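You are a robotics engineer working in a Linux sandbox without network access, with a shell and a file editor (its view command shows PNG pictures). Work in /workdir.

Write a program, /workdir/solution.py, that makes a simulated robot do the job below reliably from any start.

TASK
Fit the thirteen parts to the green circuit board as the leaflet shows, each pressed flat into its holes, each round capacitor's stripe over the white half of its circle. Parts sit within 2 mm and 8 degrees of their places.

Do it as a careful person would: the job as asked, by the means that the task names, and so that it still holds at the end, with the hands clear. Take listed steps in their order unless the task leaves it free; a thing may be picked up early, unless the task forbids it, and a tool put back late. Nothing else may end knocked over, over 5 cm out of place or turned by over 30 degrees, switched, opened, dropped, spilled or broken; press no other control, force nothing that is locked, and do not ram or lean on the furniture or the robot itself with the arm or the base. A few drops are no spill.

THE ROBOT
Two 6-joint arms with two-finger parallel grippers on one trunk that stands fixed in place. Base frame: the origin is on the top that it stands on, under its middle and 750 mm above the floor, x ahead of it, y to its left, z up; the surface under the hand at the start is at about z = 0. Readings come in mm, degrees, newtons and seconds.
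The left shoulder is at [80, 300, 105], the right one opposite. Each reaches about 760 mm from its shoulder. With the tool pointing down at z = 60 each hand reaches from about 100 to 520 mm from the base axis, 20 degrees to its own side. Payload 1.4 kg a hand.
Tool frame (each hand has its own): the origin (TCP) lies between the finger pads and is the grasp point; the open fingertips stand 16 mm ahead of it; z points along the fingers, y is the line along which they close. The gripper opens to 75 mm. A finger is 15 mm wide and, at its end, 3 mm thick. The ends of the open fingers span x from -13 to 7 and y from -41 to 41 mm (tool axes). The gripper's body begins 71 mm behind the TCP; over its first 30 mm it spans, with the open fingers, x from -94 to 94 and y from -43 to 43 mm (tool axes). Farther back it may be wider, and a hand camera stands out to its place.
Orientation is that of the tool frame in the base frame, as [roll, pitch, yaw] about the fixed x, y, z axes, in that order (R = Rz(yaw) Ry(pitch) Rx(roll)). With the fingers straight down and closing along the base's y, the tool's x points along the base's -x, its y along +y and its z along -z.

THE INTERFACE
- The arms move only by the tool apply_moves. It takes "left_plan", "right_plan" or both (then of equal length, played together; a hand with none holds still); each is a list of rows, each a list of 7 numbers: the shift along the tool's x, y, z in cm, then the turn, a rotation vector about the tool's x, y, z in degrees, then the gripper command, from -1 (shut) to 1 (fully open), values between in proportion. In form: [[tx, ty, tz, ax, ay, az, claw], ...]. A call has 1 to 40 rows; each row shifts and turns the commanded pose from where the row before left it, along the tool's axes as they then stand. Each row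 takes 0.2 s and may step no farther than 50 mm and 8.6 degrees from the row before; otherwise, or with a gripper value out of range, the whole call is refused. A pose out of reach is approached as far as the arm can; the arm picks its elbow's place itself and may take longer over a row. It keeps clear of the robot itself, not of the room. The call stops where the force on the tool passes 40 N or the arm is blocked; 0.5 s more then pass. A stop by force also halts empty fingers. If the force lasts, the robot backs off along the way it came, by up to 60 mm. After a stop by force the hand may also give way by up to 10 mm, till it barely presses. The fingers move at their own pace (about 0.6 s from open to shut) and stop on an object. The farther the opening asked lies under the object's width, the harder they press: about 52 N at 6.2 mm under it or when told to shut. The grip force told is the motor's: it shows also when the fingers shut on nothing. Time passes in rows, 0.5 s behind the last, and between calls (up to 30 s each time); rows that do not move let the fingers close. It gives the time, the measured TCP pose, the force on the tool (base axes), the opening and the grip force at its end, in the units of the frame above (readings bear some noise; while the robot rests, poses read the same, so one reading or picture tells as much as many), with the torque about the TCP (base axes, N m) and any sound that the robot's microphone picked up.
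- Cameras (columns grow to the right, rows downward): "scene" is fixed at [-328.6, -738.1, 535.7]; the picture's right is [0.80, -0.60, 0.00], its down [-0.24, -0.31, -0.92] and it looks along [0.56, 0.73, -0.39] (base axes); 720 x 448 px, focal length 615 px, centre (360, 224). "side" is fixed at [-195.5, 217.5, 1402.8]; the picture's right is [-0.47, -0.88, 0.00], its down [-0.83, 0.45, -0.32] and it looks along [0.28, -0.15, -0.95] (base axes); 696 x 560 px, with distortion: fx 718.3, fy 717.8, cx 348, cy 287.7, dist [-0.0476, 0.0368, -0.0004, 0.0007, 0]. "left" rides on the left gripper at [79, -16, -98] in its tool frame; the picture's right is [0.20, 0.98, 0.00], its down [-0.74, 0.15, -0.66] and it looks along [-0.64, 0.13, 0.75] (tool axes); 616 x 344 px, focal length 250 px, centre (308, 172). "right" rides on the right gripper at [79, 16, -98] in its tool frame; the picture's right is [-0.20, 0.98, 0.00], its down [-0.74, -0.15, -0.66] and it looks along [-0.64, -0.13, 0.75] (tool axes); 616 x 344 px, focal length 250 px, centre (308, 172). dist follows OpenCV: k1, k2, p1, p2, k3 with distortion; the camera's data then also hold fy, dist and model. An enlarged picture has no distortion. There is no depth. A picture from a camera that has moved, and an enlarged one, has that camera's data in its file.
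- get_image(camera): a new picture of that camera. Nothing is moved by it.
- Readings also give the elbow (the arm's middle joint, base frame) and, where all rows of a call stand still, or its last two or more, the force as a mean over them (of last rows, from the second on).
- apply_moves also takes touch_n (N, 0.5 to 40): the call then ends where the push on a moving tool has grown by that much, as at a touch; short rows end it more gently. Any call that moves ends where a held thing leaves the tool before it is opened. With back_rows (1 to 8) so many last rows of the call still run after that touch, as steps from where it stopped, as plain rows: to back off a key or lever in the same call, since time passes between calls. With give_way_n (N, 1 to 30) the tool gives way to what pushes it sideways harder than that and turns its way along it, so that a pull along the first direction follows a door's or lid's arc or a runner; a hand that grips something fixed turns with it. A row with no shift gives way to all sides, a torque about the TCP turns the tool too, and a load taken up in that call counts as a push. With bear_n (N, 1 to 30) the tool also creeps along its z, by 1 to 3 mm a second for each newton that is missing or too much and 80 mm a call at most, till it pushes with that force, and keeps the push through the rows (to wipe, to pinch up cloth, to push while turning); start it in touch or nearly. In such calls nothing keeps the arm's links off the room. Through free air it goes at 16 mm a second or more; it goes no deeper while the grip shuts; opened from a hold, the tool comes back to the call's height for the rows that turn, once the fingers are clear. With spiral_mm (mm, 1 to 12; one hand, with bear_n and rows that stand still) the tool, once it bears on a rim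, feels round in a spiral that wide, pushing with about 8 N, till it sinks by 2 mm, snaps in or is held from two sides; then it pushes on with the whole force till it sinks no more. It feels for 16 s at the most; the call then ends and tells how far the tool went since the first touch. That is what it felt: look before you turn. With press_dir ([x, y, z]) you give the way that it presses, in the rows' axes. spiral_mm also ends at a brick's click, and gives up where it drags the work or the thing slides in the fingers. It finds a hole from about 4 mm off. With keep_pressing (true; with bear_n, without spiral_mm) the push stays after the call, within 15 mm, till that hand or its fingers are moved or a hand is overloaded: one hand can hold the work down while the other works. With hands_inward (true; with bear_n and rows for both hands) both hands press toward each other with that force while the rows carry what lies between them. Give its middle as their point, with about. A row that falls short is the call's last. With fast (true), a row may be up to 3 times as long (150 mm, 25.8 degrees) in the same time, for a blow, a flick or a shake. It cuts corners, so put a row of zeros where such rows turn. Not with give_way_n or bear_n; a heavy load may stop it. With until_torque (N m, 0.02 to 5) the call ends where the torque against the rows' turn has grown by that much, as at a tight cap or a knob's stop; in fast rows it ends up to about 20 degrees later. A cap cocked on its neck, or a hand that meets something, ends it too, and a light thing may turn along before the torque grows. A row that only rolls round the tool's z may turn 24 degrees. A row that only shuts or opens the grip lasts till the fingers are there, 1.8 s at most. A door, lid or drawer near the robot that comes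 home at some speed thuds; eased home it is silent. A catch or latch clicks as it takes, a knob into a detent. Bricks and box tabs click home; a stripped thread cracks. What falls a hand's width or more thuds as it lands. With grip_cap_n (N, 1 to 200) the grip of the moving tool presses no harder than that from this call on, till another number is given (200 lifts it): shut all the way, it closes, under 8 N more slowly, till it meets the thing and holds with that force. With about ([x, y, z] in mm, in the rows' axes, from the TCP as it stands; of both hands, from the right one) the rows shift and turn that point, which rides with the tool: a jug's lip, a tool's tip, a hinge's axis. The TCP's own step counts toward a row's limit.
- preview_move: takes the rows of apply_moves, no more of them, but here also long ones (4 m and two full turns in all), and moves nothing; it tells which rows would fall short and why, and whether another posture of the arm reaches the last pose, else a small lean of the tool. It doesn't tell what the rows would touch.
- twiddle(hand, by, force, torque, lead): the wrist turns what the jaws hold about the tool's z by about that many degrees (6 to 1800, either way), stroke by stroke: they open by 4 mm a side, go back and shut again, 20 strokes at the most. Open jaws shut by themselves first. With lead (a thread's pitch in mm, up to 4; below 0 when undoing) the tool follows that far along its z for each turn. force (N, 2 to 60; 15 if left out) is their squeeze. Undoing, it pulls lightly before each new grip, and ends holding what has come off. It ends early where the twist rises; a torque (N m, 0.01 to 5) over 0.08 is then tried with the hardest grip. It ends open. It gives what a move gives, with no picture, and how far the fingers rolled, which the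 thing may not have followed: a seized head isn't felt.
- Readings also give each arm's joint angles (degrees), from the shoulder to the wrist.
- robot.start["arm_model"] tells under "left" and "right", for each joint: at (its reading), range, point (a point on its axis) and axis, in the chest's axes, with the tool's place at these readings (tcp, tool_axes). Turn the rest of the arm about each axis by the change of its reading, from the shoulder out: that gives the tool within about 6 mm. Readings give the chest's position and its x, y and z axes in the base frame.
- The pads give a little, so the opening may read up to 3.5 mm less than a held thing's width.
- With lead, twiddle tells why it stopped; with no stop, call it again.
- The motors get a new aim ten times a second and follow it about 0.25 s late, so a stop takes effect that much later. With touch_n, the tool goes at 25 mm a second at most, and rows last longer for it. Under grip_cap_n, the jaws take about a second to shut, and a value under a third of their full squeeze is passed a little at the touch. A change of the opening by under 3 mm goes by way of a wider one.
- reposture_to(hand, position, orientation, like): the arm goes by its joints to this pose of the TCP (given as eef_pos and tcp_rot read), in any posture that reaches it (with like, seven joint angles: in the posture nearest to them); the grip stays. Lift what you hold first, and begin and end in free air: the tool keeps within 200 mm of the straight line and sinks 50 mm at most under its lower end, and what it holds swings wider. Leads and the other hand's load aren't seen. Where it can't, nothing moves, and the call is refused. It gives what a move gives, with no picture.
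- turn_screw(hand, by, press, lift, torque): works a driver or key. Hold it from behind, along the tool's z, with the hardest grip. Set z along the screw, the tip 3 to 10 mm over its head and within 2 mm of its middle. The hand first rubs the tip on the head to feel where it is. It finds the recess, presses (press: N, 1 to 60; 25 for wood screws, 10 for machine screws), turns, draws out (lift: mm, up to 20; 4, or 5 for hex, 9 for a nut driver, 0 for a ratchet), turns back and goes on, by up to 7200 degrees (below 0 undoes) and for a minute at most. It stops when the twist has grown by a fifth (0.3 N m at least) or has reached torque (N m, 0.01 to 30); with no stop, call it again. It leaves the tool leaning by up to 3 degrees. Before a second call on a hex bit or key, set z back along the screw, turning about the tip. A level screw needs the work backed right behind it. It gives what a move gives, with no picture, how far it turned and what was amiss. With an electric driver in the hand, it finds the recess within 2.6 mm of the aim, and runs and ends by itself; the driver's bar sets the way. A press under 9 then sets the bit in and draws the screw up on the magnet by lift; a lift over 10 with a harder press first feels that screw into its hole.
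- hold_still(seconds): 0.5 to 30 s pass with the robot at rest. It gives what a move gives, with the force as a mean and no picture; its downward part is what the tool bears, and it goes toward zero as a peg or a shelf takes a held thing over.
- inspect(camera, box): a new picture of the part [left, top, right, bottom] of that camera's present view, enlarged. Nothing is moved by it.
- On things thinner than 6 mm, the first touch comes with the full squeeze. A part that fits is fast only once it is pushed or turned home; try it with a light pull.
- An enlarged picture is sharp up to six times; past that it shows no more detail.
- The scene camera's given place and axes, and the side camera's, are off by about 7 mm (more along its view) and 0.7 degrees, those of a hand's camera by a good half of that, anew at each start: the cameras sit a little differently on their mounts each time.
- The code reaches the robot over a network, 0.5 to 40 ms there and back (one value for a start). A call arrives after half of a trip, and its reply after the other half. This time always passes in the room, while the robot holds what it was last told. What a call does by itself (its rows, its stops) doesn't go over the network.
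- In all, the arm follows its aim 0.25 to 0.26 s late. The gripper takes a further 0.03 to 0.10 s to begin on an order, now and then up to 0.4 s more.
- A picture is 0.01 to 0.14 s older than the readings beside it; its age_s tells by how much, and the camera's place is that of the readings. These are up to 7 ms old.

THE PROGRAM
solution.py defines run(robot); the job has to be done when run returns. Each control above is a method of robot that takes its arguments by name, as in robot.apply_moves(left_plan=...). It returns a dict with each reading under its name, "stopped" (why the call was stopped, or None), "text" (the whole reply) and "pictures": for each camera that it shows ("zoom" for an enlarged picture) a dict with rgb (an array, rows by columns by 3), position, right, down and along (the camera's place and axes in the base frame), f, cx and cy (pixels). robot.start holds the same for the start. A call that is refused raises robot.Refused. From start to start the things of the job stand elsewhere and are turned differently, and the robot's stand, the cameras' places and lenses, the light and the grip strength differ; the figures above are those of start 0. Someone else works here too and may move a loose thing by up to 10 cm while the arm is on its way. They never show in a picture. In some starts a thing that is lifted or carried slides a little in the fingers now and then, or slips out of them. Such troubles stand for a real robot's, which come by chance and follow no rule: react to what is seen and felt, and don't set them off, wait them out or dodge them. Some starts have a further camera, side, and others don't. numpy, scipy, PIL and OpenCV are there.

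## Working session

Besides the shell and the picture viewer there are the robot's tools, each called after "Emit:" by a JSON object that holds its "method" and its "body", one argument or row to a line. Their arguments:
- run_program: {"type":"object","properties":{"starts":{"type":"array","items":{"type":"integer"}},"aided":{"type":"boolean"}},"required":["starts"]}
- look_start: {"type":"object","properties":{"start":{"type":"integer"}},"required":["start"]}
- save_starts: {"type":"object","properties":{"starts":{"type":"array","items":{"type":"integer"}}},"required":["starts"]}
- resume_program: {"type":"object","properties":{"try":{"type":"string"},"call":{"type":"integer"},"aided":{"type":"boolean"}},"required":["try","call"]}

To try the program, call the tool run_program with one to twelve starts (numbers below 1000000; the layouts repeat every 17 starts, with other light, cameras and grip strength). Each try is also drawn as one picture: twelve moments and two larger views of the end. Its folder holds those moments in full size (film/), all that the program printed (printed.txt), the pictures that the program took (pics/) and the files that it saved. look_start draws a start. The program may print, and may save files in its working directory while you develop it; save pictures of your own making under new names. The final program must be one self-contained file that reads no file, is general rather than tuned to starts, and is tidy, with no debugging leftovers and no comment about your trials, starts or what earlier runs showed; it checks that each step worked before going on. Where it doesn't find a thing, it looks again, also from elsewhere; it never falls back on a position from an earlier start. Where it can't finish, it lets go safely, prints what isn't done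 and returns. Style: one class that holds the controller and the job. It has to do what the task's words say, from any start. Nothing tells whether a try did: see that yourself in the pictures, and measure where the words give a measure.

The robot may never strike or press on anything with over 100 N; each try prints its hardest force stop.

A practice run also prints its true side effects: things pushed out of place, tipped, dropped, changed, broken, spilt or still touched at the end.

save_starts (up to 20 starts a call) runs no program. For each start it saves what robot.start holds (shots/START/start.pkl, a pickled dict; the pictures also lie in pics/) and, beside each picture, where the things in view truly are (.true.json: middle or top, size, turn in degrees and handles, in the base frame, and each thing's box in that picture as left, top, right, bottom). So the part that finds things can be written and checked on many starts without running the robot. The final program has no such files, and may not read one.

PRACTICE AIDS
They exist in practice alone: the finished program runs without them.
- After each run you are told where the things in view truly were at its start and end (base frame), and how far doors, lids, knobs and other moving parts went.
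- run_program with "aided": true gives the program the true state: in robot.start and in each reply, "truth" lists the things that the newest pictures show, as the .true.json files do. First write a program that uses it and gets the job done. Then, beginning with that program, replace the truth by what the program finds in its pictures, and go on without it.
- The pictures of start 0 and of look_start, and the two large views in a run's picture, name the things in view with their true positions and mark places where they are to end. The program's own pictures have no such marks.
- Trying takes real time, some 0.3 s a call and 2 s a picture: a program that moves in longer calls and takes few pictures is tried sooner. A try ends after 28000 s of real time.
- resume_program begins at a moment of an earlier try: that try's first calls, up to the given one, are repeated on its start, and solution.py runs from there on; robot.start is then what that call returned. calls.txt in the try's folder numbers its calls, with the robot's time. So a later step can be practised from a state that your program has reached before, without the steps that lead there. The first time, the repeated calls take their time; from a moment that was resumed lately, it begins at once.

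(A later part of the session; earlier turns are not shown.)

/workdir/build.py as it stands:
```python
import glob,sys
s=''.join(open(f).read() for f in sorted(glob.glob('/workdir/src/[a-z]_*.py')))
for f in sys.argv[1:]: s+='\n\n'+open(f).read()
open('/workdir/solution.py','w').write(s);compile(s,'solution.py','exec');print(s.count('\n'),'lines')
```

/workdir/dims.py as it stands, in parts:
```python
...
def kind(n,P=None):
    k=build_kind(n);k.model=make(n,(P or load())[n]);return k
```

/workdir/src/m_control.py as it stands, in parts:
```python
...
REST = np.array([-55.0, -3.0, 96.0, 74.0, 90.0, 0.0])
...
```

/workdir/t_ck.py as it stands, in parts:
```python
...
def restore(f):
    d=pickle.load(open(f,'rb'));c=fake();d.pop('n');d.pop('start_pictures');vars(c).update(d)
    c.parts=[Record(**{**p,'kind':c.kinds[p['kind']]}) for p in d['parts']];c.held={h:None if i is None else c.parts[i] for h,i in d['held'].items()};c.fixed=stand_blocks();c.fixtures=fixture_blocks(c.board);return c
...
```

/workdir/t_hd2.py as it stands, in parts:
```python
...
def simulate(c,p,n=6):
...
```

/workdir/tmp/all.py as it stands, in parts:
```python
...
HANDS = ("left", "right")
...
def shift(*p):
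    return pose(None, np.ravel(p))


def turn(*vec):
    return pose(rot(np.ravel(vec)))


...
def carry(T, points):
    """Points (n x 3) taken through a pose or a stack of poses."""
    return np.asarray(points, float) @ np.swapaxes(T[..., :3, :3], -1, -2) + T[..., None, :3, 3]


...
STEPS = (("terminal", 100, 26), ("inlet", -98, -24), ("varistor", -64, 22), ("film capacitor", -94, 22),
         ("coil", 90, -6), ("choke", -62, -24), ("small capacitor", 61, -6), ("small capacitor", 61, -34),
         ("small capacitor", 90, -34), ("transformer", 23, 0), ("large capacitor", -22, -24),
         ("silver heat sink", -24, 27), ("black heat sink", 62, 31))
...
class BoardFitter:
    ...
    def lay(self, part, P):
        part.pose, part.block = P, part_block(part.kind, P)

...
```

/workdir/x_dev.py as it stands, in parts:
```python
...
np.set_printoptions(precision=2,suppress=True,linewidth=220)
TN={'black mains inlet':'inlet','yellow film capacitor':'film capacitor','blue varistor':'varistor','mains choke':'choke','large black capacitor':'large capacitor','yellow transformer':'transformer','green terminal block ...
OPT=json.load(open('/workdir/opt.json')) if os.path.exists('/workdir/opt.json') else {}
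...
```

View /workdir/runs/036_start250/film.png

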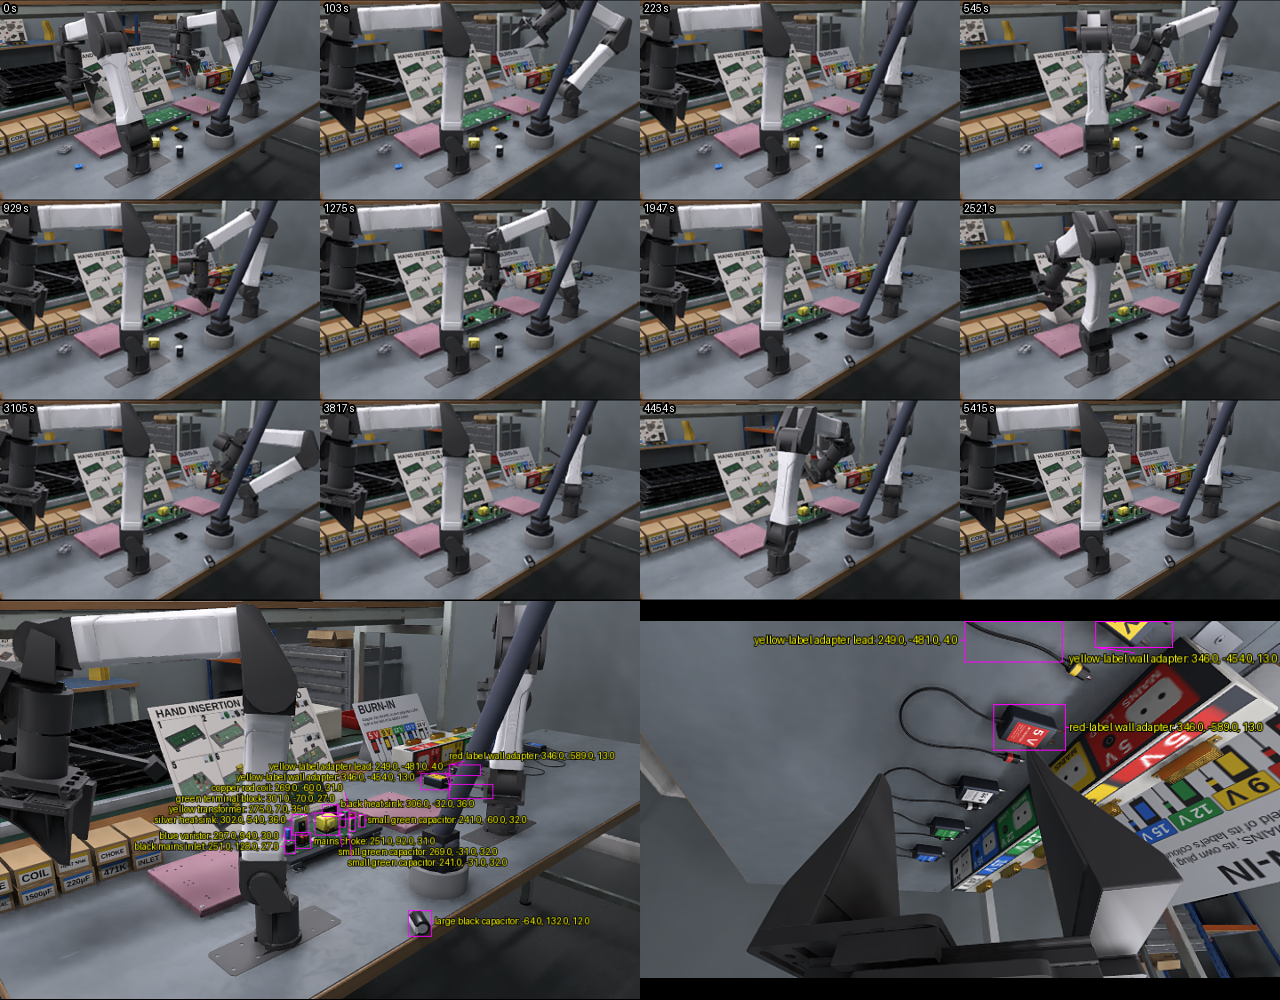

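```bash
cd /workdir && python3 build.py x_dev.py && cat > t_bh.py <<'EOF'
from t_hd2 import *
fs=sorted(glob.glob('runs/034_start233/v/ck*.pkl'));c=restore(fs[1])
for h in HANDS:put(c,h,REST)
p=next(p for p in c.parts if p.kind.name=='large capacitor');p.slot=next(shift(u,v,0) for n,u,v in STEPS if n==p.kind.name)
c.parts=[p];k=p.kind
print(k.rests[:,2,:3].round(2))
for yaw in range(0,360,45):
    P=turn(0,0,yaw)@k.rests[np.argmin(np.abs(k.rests[:,2,2]))];P[:2,3]+=(-64,132)-carry(P,[k.centre])[0][:2];c.lay(p,P)
    print('axis',P[:3,2]);simulate(c,p)
EOF
export OMP_NUM_THREADS=1; python3 t_bh.py
```

```text
3092 lines
[[ 1.    0.    0.  ]
 [ 0.87  0.5  -0.  ]
 [ 0.87 -0.5  -0.  ]
 [ 0.55  0.    0.83]
 [ 0.5   0.87 -0.  ]
 [ 0.5  -0.87 -0.  ]
 [ 0.45  0.26  0.85]
 [ 0.45 -0.26  0.85]
 [ 0.22  0.38  0.9 ]
 [ 0.22 -0.38  0.9 ]
 [ 0.    1.    0.  ]
 [ 0.    0.36  0.93]
 [ 0.    0.   -1.  ]
 [ 0.   -0.36  0.93]
 [ 0.   -1.    0.  ]
 [-0.22  0.38  0.9 ]
 [-0.22 -0.38  0.9 ]
 [-0.45  0.26  0.85]
 [-0.45 -0.26  0.85]
 [-0.5   0.87 -0.  ]
 [-0.5  -0.87 -0.  ]
 [-0.55  0.    0.83]
 [-0.87  0.5  -0.  ]
 [-0.87 -0.5  -0.  ]
 [-1.    0.    0.  ]
 [ 0.    0.    1.  ]
 [ 0.    0.    1.  ]
 [ 0.    0.    1.  ]
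 [ 0.    0.    1.  ]
 [ 0.    0.    1.  ]]
axis [-1.  0.  0.]
   pick at [-64. 132.  12.] right 2.9 lean 0 2s
axis [-0.71 -0.71  0.  ]
   pick at [-64. 132.  12.] right 3.5 lean 15 2s
axis [-0. -1.  0.]
   pick at [-64. 132.  12.] left 4.0 lean 20 1s
axis [ 0.71 -0.71  0.  ]
   pick at [-64. 132.  12.] left 2.9 lean 0 1s
axis [ 1. -0.  0.]
   pick at [-64. 132.  12.] left 2.9 lean 0 1s
axis [0.71 0.71 0.  ]
   pick at [-64. 132.  12.] left 3.5 lean 15 1s
axis [0. 1. 0.]
   pick at [-64. 132.  12.] left 3.8 lean 18 1s
axis [-0.71  0.71  0.  ]
   pick at [-64. 132.  12.] left 3.8 lean 18 1s
```

```bash
cd /workdir; wc -l src/*.py; cat src/a_geom.py src/g_space.py src/j_bench.py
```

```text
   191 src/a_geom.py
   104 src/b_shapes.py
   141 src/c_parts.py
   161 src/d_fit.py
   266 src/e_search.py
   109 src/f_board.py
   144 src/g_space.py
    72 src/h_errors.py
   124 src/i_grasps.py
   128 src/j_bench.py
   398 src/m_control.py
    53 src/n_calibrate.py
   158 src/o_survey.py
   225 src/p_plan.py
   487 src/q_handle.py
   159 src/r_job.py
  2920 total
import re
from contextlib import suppress
from functools import lru_cache
from itertools import product
from types import SimpleNamespace as Record

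import cv2
import numpy as np
from scipy.spatial import ConvexHull
from scipy.spatial.transform import Rotation

# Units: millimetres and degrees. A pose is a 4 x 4 matrix; most helpers take stacks of them.
HANDS = ("left", "right")
SIDE = {"left": 1.0, "right": -1.0}
OTHER = {"left": "right", "right": "left"}
UP = np.array([0.0, 0.0, 1.0])


# ---------------------------------------------------------------- poses

def unit(v):
    v = np.asarray(v, float)
    return v / np.maximum(np.linalg.norm(v, axis=-1, keepdims=True), 1e-12)


def rot(vec):
    """Rotation matrices of rotation vectors."""
    vec = np.radians(np.asarray(vec, float))
    if vec.ndim == 1:
        return cv2.Rodrigues(vec)[0]
    return Rotation.from_rotvec(vec.reshape(-1, 3)).as_matrix().reshape(vec.shape + (3,))


def rotvec(R):
    """Rotation vectors of rotation matrices or poses."""
    R = np.asarray(R)[..., :3, :3]
    return Rotation.from_matrix(R.reshape(-1, 3, 3)).as_rotvec(degrees=True).reshape(R.shape[:-1])


def pose(R=None, p=(0, 0, 0)):
    R = np.eye(3) if R is None else np.asarray(R, float)
    p = np.asarray(p, float)
    T = np.zeros(np.broadcast_shapes(R.shape[:-2], p.shape[:-1]) + (4, 4))
    T[..., :3, :3], T[..., :3, 3], T[..., 3, 3] = R, p, 1.0
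    return T


def shift(*p):
    return pose(None, np.ravel(p))


def turn(*vec):
    return pose(rot(np.ravel(vec)))


def twist(x):
    """Pose of six numbers: a shift and a rotation vector."""
    x = np.asarray(x, float)
    return pose(rot(x[..., 3:]), x[..., :3])


def untwist(T):
    return np.concatenate([T[..., :3, 3], rotvec(T)], -1)


def inv(T):
    R = np.swapaxes(T[..., :3, :3], -1, -2)
    return pose(R, -(R @ T[..., :3, 3:])[..., 0])


def carry(T, points):
    """Points (n x 3) taken through a pose or a stack of poses."""
    return np.asarray(points, float) @ np.swapaxes(T[..., :3, :3], -1, -2) + T[..., None, :3, 3]


def angle_between(A, B):
    trace = np.einsum("...ij,...ij->...", A[..., :3, :3], B[..., :3, :3])
    return np.degrees(np.arccos(np.clip((trace - 1) / 2, -1, 1)))


def distance(A, B):
    return np.linalg.norm(A[..., :3, 3] - B[..., :3, 3], axis=-1)


def blend(A, B, t):
    """Poses on the straight way from A to B at the fractions t."""
    t = np.asarray(t, float)[:, None]
    return pose(A[:3, :3] @ rot(t * rotvec(inv(A) @ B)), A[:3, 3] + t * (B[:3, 3] - A[:3, 3]))


def batches(rows, size):
    return np.array_split(rows, len(rows) // size + 1)


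def wrap(degrees):
    return (degrees + 180.0) % 360.0 - 180.0


# ---------------------------------------------------------------- the arms

BASE_X, BASE_Y, SHOULDER_X, SHOULDER_Z = 60.0, 300.0, 20.0, 105.0
UPPER_ARM, FOREARM, WRIST = 264.0, (245.0, 60.0), 74.0
WRIST_TO_TCP = np.array([44.0, 0.0, 166.3])
JOINT_LOW = np.array([-148.0, -88.0, 2.0, -88.0, 2.0, -118.0])
JOINT_HIGH = np.array([173.0, 118.0, 175.0, 88.0, 178.0, 118.0])
JOINT_COLUMNS = [0, 1, 3, 4, 5, 6]
TOOL_AXES = np.array([[0.0, 0.0, 1.0], [0.0, 1.0, 0.0], [-1.0, 0.0, 0.0]])
TOOL_DOWN = np.diag([-1.0, 1.0, -1.0])
STIFFNESS = np.array([1.3, 1.3, 1.3, 0.17, 0.17, 0.17])


def axis_rot(axis, degrees):
    a = np.radians(degrees)
    c, s = np.cos(a), np.sin(a)
    i, j = (axis + 1) % 3, (axis + 2) % 3
    R = np.zeros(np.shape(a) + (3, 3))
    R[..., axis, axis], R[..., i, i], R[..., j, j], R[..., j, i], R[..., i, j] = 1.0, c, c, s, -s
    return R


def chain(hand, q):
    """Tool pose, a point on each joint's axis, and the axes, at the joint angles q."""
    q = np.asarray(q, float)
    s = SIDE[hand]
    R0 = axis_rot(2, -s * q[..., 0])
    R1 = R0 @ axis_rot(1, q[..., 1])
    R2 = R0 @ axis_rot(1, q[..., 1] + q[..., 2] - 90)
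    R3 = R0 @ axis_rot(1, q[..., 1] + q[..., 2] + q[..., 3] - 90)
    R4 = R3 @ axis_rot(2, s * (q[..., 4] - 90))
    R5 = R4 @ axis_rot(0, -s * q[..., 5]) @ TOOL_AXES
    base = np.broadcast_to([BASE_X, s * BASE_Y, SHOULDER_Z], R0.shape[:-1])
    shoulder = base + SHOULDER_X * R0[..., 0]
    elbow = shoulder + UPPER_ARM * R1[..., 2]
    pitch = elbow + FOREARM[0] * R2[..., 0] + FOREARM[1] * R2[..., 2]
    wrist = pitch + WRIST * R3[..., 0]
    points = np.stack([base, shoulder, elbow, pitch, wrist, wrist], -2)
    axes = np.stack([-s * R0[..., 2], R0[..., 1], R0[..., 1], R0[..., 1], s * R3[..., 2], -s * R4[..., 0]], -2)
    return pose(R5, wrist + R5 @ WRIST_TO_TCP), points, axes


def forward(hand, q):
    return chain(hand, q)[0]


def inverse(hand, T):
    """Joint angles of tool poses, and how far these lie inside the joints' ranges (below 0: outside)."""
    s = SIDE[hand]
    R = T[..., :3, :3]
    wrist = T[..., :3, 3] - R @ WRIST_TO_TCP - [BASE_X, s * BASE_Y, SHOULDER_Z]
    yaw = np.degrees(np.arctan2(wrist[..., 1], wrist[..., 0]))
    local = axis_rot(2, -yaw) @ R @ TOOL_AXES.T
    swing = np.degrees(np.arcsin(np.clip(local[..., 1, 0], -1, 1)))
    pitch = 70 + wrap(np.degrees(np.arctan2(-local[..., 2, 0], local[..., 0, 0])) - 70)
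    roll = np.degrees(np.arctan2(-local[..., 1, 2], local[..., 1, 1]))
    out = np.hypot(wrist[..., 0], wrist[..., 1]) - SHOULDER_X - WRIST * np.cos(np.radians(pitch))
    rise = wrist[..., 2] + WRIST * np.sin(np.radians(pitch))
    fore = np.hypot(*FOREARM)
    cosine = (out ** 2 + rise ** 2 - UPPER_ARM ** 2 - fore ** 2) / (2 * UPPER_ARM * fore)
    bend = np.arccos(np.clip(cosine, -1, 1))
    lean = np.degrees(np.arctan2(out, rise) - np.arctan2(fore * np.sin(bend), UPPER_ARM + fore * np.cos(bend)))
    elbow = np.degrees(bend + np.arctan2(FOREARM[1], FOREARM[0]))
    q = np.stack([-s * yaw, lean, elbow, pitch + 90 - lean - elbow, 90 + s * swing, -s * roll], -1)
    room = np.minimum(q - JOINT_LOW, JOINT_HIGH - q).min(-1)
    return q, np.minimum(room, np.where(np.abs(cosine) < 1, np.degrees(bend) - 12, -1e3 * np.abs(cosine)))


def gravity_torque(hand, q):
    """Rough torque (N m) of the arm's own weight about each joint."""
    T, points, axes = chain(hand, q)
    grip = carry(T, [[-40, 0, -85]])[..., 0, :]
    centres = [(points[..., k, :] + points[..., k + 1, :]) / 2 for k in (1, 2, 3)] + [points[..., 5, :], grip]
    torque = np.zeros(np.shape(q))
    for last, (mass, centre) in enumerate(zip((1.2, 0.9, 0.45, 0.4, 0.6), centres), 2):
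        lever = np.cross(centre[..., None, :] - points, -UP)
        torque[..., :last] += 9.81e-3 * mass * (lever * axes).sum(-1)[..., :last]
    return torque


def push_leads(hand, q, point, force):
    """How far the soft joints' commands must lead for a point of the tool frame to push with a force."""
    T, points, axes = chain(hand, q)
    return np.cross(axes, carry(T, [point]) - points) @ force / 1000 / STIFFNESS


def camera_mount(hand):
    """The hand camera's designed pose in the tool frame."""
    s = SIDE[hand]
    right = unit([0.2030 * s, 0.9792, 0.0])
    along = unit([-0.6429, 0.1333 * s, 0.7543])
    along = unit(along - right * (along @ right))
    return pose(np.stack([right, np.cross(along, right), along], 1), [79.0, -16.0 * s, -98.0])


# ---------------------------------------------------------------- room for the arms

def block(frame, x, y, z, is_round=False):
    """An obstacle: a box, or a cylinder along z, over spans in a frame."""
    points = corners(x, y, z)
    return Record(pose=frame @ shift(points.mean(0)), half=np.ptp(points, axis=0) / 2, round=is_round)


def gaps(balls, blocks, horizon=40.0):
    """The least distance of each set of balls (..., n, 4) from the blocks, up to a horizon."""
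    flat = balls.reshape(-1, 4).astype(np.float32)
    least = np.full(len(flat), horizon, np.float32)
    low, high = (flat[:, :3] - flat[:, 3:]).min(0, initial=np.inf), (flat[:, :3] + flat[:, 3:]).max(0, initial=-np.inf)
    for b in blocks:
        centre, reach = b.pose[:3, 3].astype(np.float32), (np.abs(b.pose[:3, :3]) @ b.half + horizon).astype(np.float32)
        if (centre + reach < low).any() or (centre - reach > high).any():
            continue
        k = np.flatnonzero(np.abs(flat[:, 2] - centre[2]) - flat[:, 3] < reach[2])
        for axis in (1, 0):
            k = k[np.abs(flat[k, axis] - centre[axis]) - flat[k, 3] < reach[axis]]
        local = np.abs((flat[k, :3] - centre) @ b.pose[:3, :3].astype(np.float32))
        if b.round:
            local[:, 0], local[:, 1] = np.hypot(local[:, 0], local[:, 1]), -1e3
        out = local - b.half
        outside = np.linalg.norm(np.maximum(out, 0), axis=1) + np.minimum(out.max(1), 0)
        least[k] = np.minimum(least[k], outside - flat[k, 3])
    return least.reshape(balls.shape[:-1]).min(-1)


def as_balls(points):
    return np.concatenate([points, np.zeros_like(points[..., :1])], -1)


def place_balls(T, balls):
    centres = carry(T, balls[:, :3])
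    return np.concatenate([centres, np.broadcast_to(balls[:, 3:], centres.shape[:-1] + (1,))], -1)


def ball_gaps(one, two):
    """The least distance between two sets of balls."""
    a, b = one.astype(np.float32), two.astype(np.float32)
    apart = a[..., :3] @ np.swapaxes(-2 * b[..., :3], -1, -2)
    apart += (a[..., :3] ** 2).sum(-1)[..., :, None]
    apart += (b[..., :3] ** 2).sum(-1)[..., None, :]
    np.sqrt(np.abs(apart, out=apart), out=apart)
    apart -= b[..., None, :, 3]
    return (apart.min(-1) - a[..., 3]).min(-1)


@lru_cache(maxsize=None)
def finger_skin(width):
    """Points all over the fingers, densest at their tips, as balls without size."""
    rows = []
    for z in (16, 13, 10, 6.5, 3, -1, -6, -12, -18, -24, -31, -38, -45, -52):
        low, high, inner, outer = (np.interp(-z, -FINGER[:, 0], FINGER[:, k]) for k in range(1, 5))
        for x in np.linspace(low, high, int((high - low) / (4 + 0.2 * (16 - z))) + 2):
            rows += [(x, side * (width / 2 + y), z, 0.0) for side in (-1, 1) for y in (inner, outer)]
    return np.array(rows)


def finger_balls(width):
    """A few balls that cover the fingers."""
    cover = ((0, 1, 11, 8), (-7, 2, 0, 14), (-6, 5, -18, 15), (-26, 5, -20, 14), (-8, 10, -44, 19), (-38, 10, -44, 21), (-74, 12, -58, 21))
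    return np.array([(x, side * (width / 2 + y), z, r) for side in (-1, 1) for x, y, z, r in cover])


@lru_cache(maxsize=None)
def hand_balls(hand):
    """Balls that cover the gripper's body, its camera and the wrist, in the tool frame."""
    camera = camera_mount(hand)[:3, 3] + (6, 0, -5)
    balls = [(x, y, -80, 20) for x in (-76, -44, -11) for y in (-26, 0, 26)]
    balls += [(-44, 0, z, r) for z, r in ((-105, 36), (-135, 36), (-166, 44))] + [(*camera, 22)]
    return np.array(balls + [(*(camera + t * ((-44, 0, -135) - camera)), 15) for t in (0.22, 0.42, 0.62)], float)


UPPER_BALLS = ((0.35, 46), (0.6, 44), (0.8, 48))
FORE_BALLS = ((0, 0, 58), (32, 34, 58), (72, 58, 56), (125, 60, 46), (170, 60, 44), (210, 60, 42), (245, 60, 46))
WRIST_BALLS = ((-38, 22, 46), (0, 62, 42))
LINKS = len(UPPER_BALLS + FORE_BALLS + WRIST_BALLS)


def arm_balls(hand, foot, q, tool_balls):
    """Balls that cover an arm, first its links and then its hand, at joint angles."""
    T, points, axes = chain(hand, q)
    shoulder, elbow, pitch, wrist = (points[..., k, :] for k in (1, 2, 3, 4))
    fore = axis_rot(2, -SIDE[hand] * q[..., 0]) @ axis_rot(1, q[..., 1] + q[..., 2] - 90)
    links = [(shoulder + t * (elbow - shoulder), r) for t, r in UPPER_BALLS]
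    links += [(elbow + along * fore[..., 0] + up * fore[..., 2], r) for along, up, r in FORE_BALLS]
    links += [(wrist + along * unit(wrist - pitch) + up * SIDE[hand] * axes[..., 4, :], r) for along, up, r in WRIST_BALLS]
    centres = carry(foot, np.stack([centre for centre, _ in links], -2))
    radii = np.broadcast_to([[r] for _, r in links], centres.shape[:-1] + (1,))
    return np.concatenate([np.concatenate([centres, radii], -1), place_balls(foot @ T, tool_balls)], -2)


def stand_blocks():
    """The bench, the trunk and the arms' feet."""
    blocks = [block(np.eye(4), 2000, 2000, (-200, 0)), block(np.eye(4), 54, 54, (0, 55), True),
              block(shift(7, 0, 80) @ turn(0, -26, 0), 35, 35, (-40, 700), True)]
    for hand in HANDS:
        foot = shift(BASE_X, SIDE[hand] * BASE_Y, 0)
        blocks += [block(foot, 44, 104, (0, 5)), block(foot, 48, 48, (0, 140), True)]
    return blocks


def rod_gaps(balls, rods):
    """The least distance of each set of balls from some rods, each given by its two ends and its radius."""
    least = np.inf
    for rod in np.array(rods, float):
        off, along = balls[..., :3] - rod[:3], rod[3:6] - rod[:3]
        off -= np.clip(off @ along / (along @ along), 0, 1)[..., None] * along
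        least = np.minimum(least, (np.linalg.norm(off, axis=-1) - balls[..., 3]).min(-1) - rod[6])
    return least


# The left hand, and the feet and the trunk, as the robot's own guard reckons with them.
GUARD_FINGER = ((8, 40, 11, -1), (-9, 38, 7, 4), (-31, 43, -21, 7), (-2, 43, -27, 10), (-60, 48, -56, 14), (-84, 53, -60, 10),
                (2, 58, -57, 4), (-29, 45, -62, 18))
GUARD_HAND = np.r_[GUARD_FINGER, np.multiply(GUARD_FINGER, (1, -1, 1, 1)),
                   [(86, -20, -111, 13), (30, -3, -113, 9), (-74, 0, -92, 28), (-45, 0, -125, 29), (-41, 0, -185, 31)]]
GUARD_STAND = ((82, 215, 45, 82, 385, 45, 22), (38, 214, 45, 38, 386, 45, 22), (60, 204, 45, 60, 396, 45, 22),
               (60, 300, 65, 60, 300, 92, 49), (15, 10, 33, -48, 30, 38, 40), (-1, 0, 80, -41, 0, 85, 36), (-9, 0, 118, -94, 0, 352, 23))


def guard_gap(q):
    """How far a hand is, at these joint commands, from where the robot's guard stops it."""
    T = forward("left", q)
    turret = pose(axis_rot(2, -q[..., 0]), (BASE_X, BASE_Y, SHOULDER_Z))
    upper = turret @ pose(axis_rot(1, q[..., 1]), (SHOULDER_X, 0, 0))
    balls = place_balls(T, GUARD_HAND)
    balls[..., 1] = np.abs(balls[..., 1])
    return np.minimum.reduce([rod_gaps(balls, GUARD_STAND), rod_gaps(place_balls(inv(turret) @ T, GUARD_HAND), [(16, 0, -6, 16, 0, -7, 54)]),
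                              rod_gaps(place_balls(inv(upper) @ T, GUARD_HAND), [(1, 0, 33, -46, 0, 204, 49)])])


def joint_path(hand, corners_q, pace=1.0):
    """Joint angles along straight joint moves, in steps that fit a row."""
    path = []
    for a, b in zip(corners_q, corners_q[1:]):
        T = forward(hand, np.linspace(a, b, 13))
        strides = np.maximum(distance(T[:-1], T[1:]) / 42, angle_between(T[:-1], T[1:]) / 7.5)
        path.append(np.linspace(a, b, int(12 * strides.max() / pace) + 2)[1:])
    return np.concatenate(path)


# ---------------------------------------------------------------- a map of the bench

CELL = 3.0
LEAFLET_HALF, LEAFLET_LEAN = 210.0, 28.0


def floor_heights(fixtures, spots):
    """The height of what lies under some spots."""
    return np.max([2 * b.half[2] * covered(b, spots) for b in fixtures], axis=0)


def fixture_blocks(board):
    """The two foam plates beside the board, its holder, and the four tabs that fix that to the bench."""
    base = board @ shift(0, 0, -board[2, 3])
    plates = [block(base @ shift(u, 0, 0), 83, 94, (0, 14)) for u in (-245, 245)]
    tabs = [block(base @ shift(u, v, 0), 13, 7, (0, 2.5)) for u, v in rectangle(109, 70)]
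    return plates + [block(base, 123.5, 63.5, (0, board[2, 3]))] + tabs


def find_leaflet(views, board, rng):
    """A block over the leaflet, a card that leans back behind the board: where its blank rim stands out best in some views."""
    rim = np.array([(0, y, 0, 0, 0, 1) for y in np.linspace(-200, 200, 21)]
                   + [(0, side * LEAFLET_HALF, z, 0, -side, 0) for side in (-1, 1) for z in np.linspace(10, 160, 11)])
    whites = [np.log(cv2.blur(view.rgb.min(-1), (3, 3)) + np.float32(8)) for view in views]
    place = np.array([board[0, 3] + 125, board[1, 3], 0])
    for spread, inset, count in (((28, 90, 7), 6.0, 6000), ((6, 9, 1.5), 4.0, 600), ((2, 3, 0.5), 2.5, 300)):
        places = place + rng.uniform(-1, 1, (count, 3)) * spread
        frames = pose(axis_rot(2, places[:, 2]) @ axis_rot(1, LEAFLET_LEAN), places * (1, 1, 0))
        sides, contrast = [carry(frames, rim[:, :3] + way * inset * rim[:, 3:]) for way in (1, -1)], np.zeros(count)
        for view, white in zip(views, whites):
            (inner, depth), (outer, _) = (project(view, points) for points in sides)
            shown = in_picture(view, inner) & in_picture(view, outer) & (depth > 60) & (depth < 550)
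            contrast += (np.clip(sample(white, inner) - sample(white, outer), -0.25, 0.25) * shown).sum(1)
        place, frame = places[np.argmax(contrast)], frames[np.argmax(contrast)]
    margin = 3 + 40 * ramp(contrast.max(), 20, 8)
    return block(frame, (-margin, 300), LEAFLET_HALF + margin, (0, 302))


def card_block(frame, x, y):
    """A block over any card that leans back from x on, within a span of y."""
    return block(frame @ shift(x, 0, 0) @ turn(0, 18, 0), (0, 300), y, (0, 300))


def back_blocks(board):
    """Blocks over what stands to the sides of the leaflet: boxes to its left, a rack and its card far to the right; and over all beyond."""
    base = board @ shift(0, 0, -board[2, 3]) @ turn(0, 0, 90)
    return [block(base, (122, 500), (272, 1500), (0, 71)), block(base, (130, 500), (-1500, -455), (0, 106)),
            card_block(base, 240, (-1500, -440)), card_block(base, 365, 1500)]


def bench_cells(board):
    """The middles of the map's cells: rows along x, columns along y."""
    x, y = np.meshgrid(np.arange(-45, 530, CELL), board[1, 3] + np.arange(-600, 600, CELL), indexing="ij")
    return np.dstack([x, y, 0 * x])


def covered(b, points, margin=0.0):
    """Which points lie over or under a block that stands upright."""
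    return (np.abs((points - b.pose[:3, 3]) @ b.pose[:3, :2]) < b.half[:2] + margin).all(-1)


def block_screen(b, shrink=0.0):
    half = b.half - shrink
    points = lathe([(half[0], -half[2]), (half[0], half[2])], sides=10) if b.round else corners(*half)
    return b.pose, bundle([faces_of(points)])


def sight_weights(view, cells, screens):
    """The pixels at which a view shows the cells, and how much it counts for each."""
    pixels, depth = project(view, cells)
    rays = cells - view.camera[:3, 3]
    weight = ramp(-unit(rays)[..., 2], 0.35, 0.85) * ramp(np.linalg.norm(rays, axis=-1), 800, 350)
    shown = in_picture(view, pixels, 3) & (depth > 40) & (weight > 0)
    shown[shown] = unscreened(view, cells[shown], 3.0)
    shown[shown] = unscreened(Record(camera=view.camera, balls=view.balls[:0], screens=screens), cells[shown])
    return pixels, weight * shown


def chart_bench(views, cells, fixtures, walls):
    """For each cell: how surely something lies on the bench or the plate there, and whether that is to be looked into."""
    on_plate = covered(fixtures[0], cells) | covered(fixtures[1], cells)
    points = cells + UP * (3 + 14 * on_plate[..., None])
    screens = [block_screen(b) for b in fixtures + walls]
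    odd, total = np.zeros((2, *on_plate.shape))
    for view in views:
        pixels, weight = sight_weights(view, points, screens)
        slopes = np.sqrt(sum((cv2.Sobel(tones(view), cv2.CV_32F, *d, scale=0.125) ** 2).sum(-1) for d in ((1, 0), (0, 1))))
        rough, shade = sample(cv2.blur(slopes, (3, 3)), pixels), sample(tones(view), pixels)
        light, tint = shade[..., 0], shade[..., 1:] / shade[..., :1]
        for floor in (on_plate, ~on_plate):
            usual = floor & (weight > 0) & (cells[..., 0] < 380) & (rough < 0.02)
            if usual.sum() > 150:
                change, level = tint - np.median(tint[usual], axis=0), light / np.median(light[usual])
                pale = ramp(level, 1.05, 1.15) * ramp(change[..., 1], 0.015, 0.035)
                signs = ramp(np.linalg.norm(change, axis=-1), 0.04, 0.08), ramp(rough / light, 0.02, 0.04), ramp(level, 0.72, 0.6)
                odd += weight * floor * np.maximum.reduce([*signs, pale])
                total += weight * floor
    open_air = gaps(as_balls(points)[:, :, None], walls) > 2
    odd = cv2.GaussianBlur(open_air * (odd + 0.02) / (total + 0.02), (0, 0), 0.7)
    _, patches, sizes, _ = cv2.connectedComponentsWithStats((odd <= 0.5).astype(np.uint8), connectivity=4)
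    solid = (odd > 0.5) | (sizes[patches, cv2.CC_STAT_AREA] < 170)
    return Record(cells=cells, odd=odd, small=solid & (total > 0.03))


def blob_depths(chart):
    """How deep each cell lies inside a small thing."""
    return CELL * (cv2.distanceTransform(chart.small.astype(np.uint8), cv2.DIST_L2, 5) - 0.5)


def blob_blocks(chart):
    """Blocks over the small things on a chart."""
    blocks = []
    cores = (blob_depths(chart) > 8) & (chart.cells[..., 0] < 510)
    for outline in cv2.findContours(cores.astype(np.uint8), cv2.RETR_EXTERNAL, cv2.CHAIN_APPROX_SIMPLE)[0]:
        middle, sides, angle = cv2.minAreaRect(outline[:, 0, ::-1])
        frame = shift(chart.cells[0, 0] + CELL * np.r_[middle, 0]) @ turn(0, 0, angle)
        blocks.append(block(frame, *(CELL * np.array(sides) / 2 + 7), (0, 30)))
    return blocks


def footprint(kind, P, cells, margin):
    """Which cells lie under a part, or within a margin of that."""
    outline = (carry(P, np.r_[kind.body, kind.tips])[:, :2] - cells[0, 0, :2]) / CELL
    mask = np.zeros(cells.shape[:2], np.uint8)
    cv2.fillConvexPoly(mask, cv2.convexHull(np.round(outline[:, ::-1]).astype(np.int32)), 1)
    return cv2.dilate(mask, np.ones((3, 3)), iterations=round(margin / CELL)) > 0
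```

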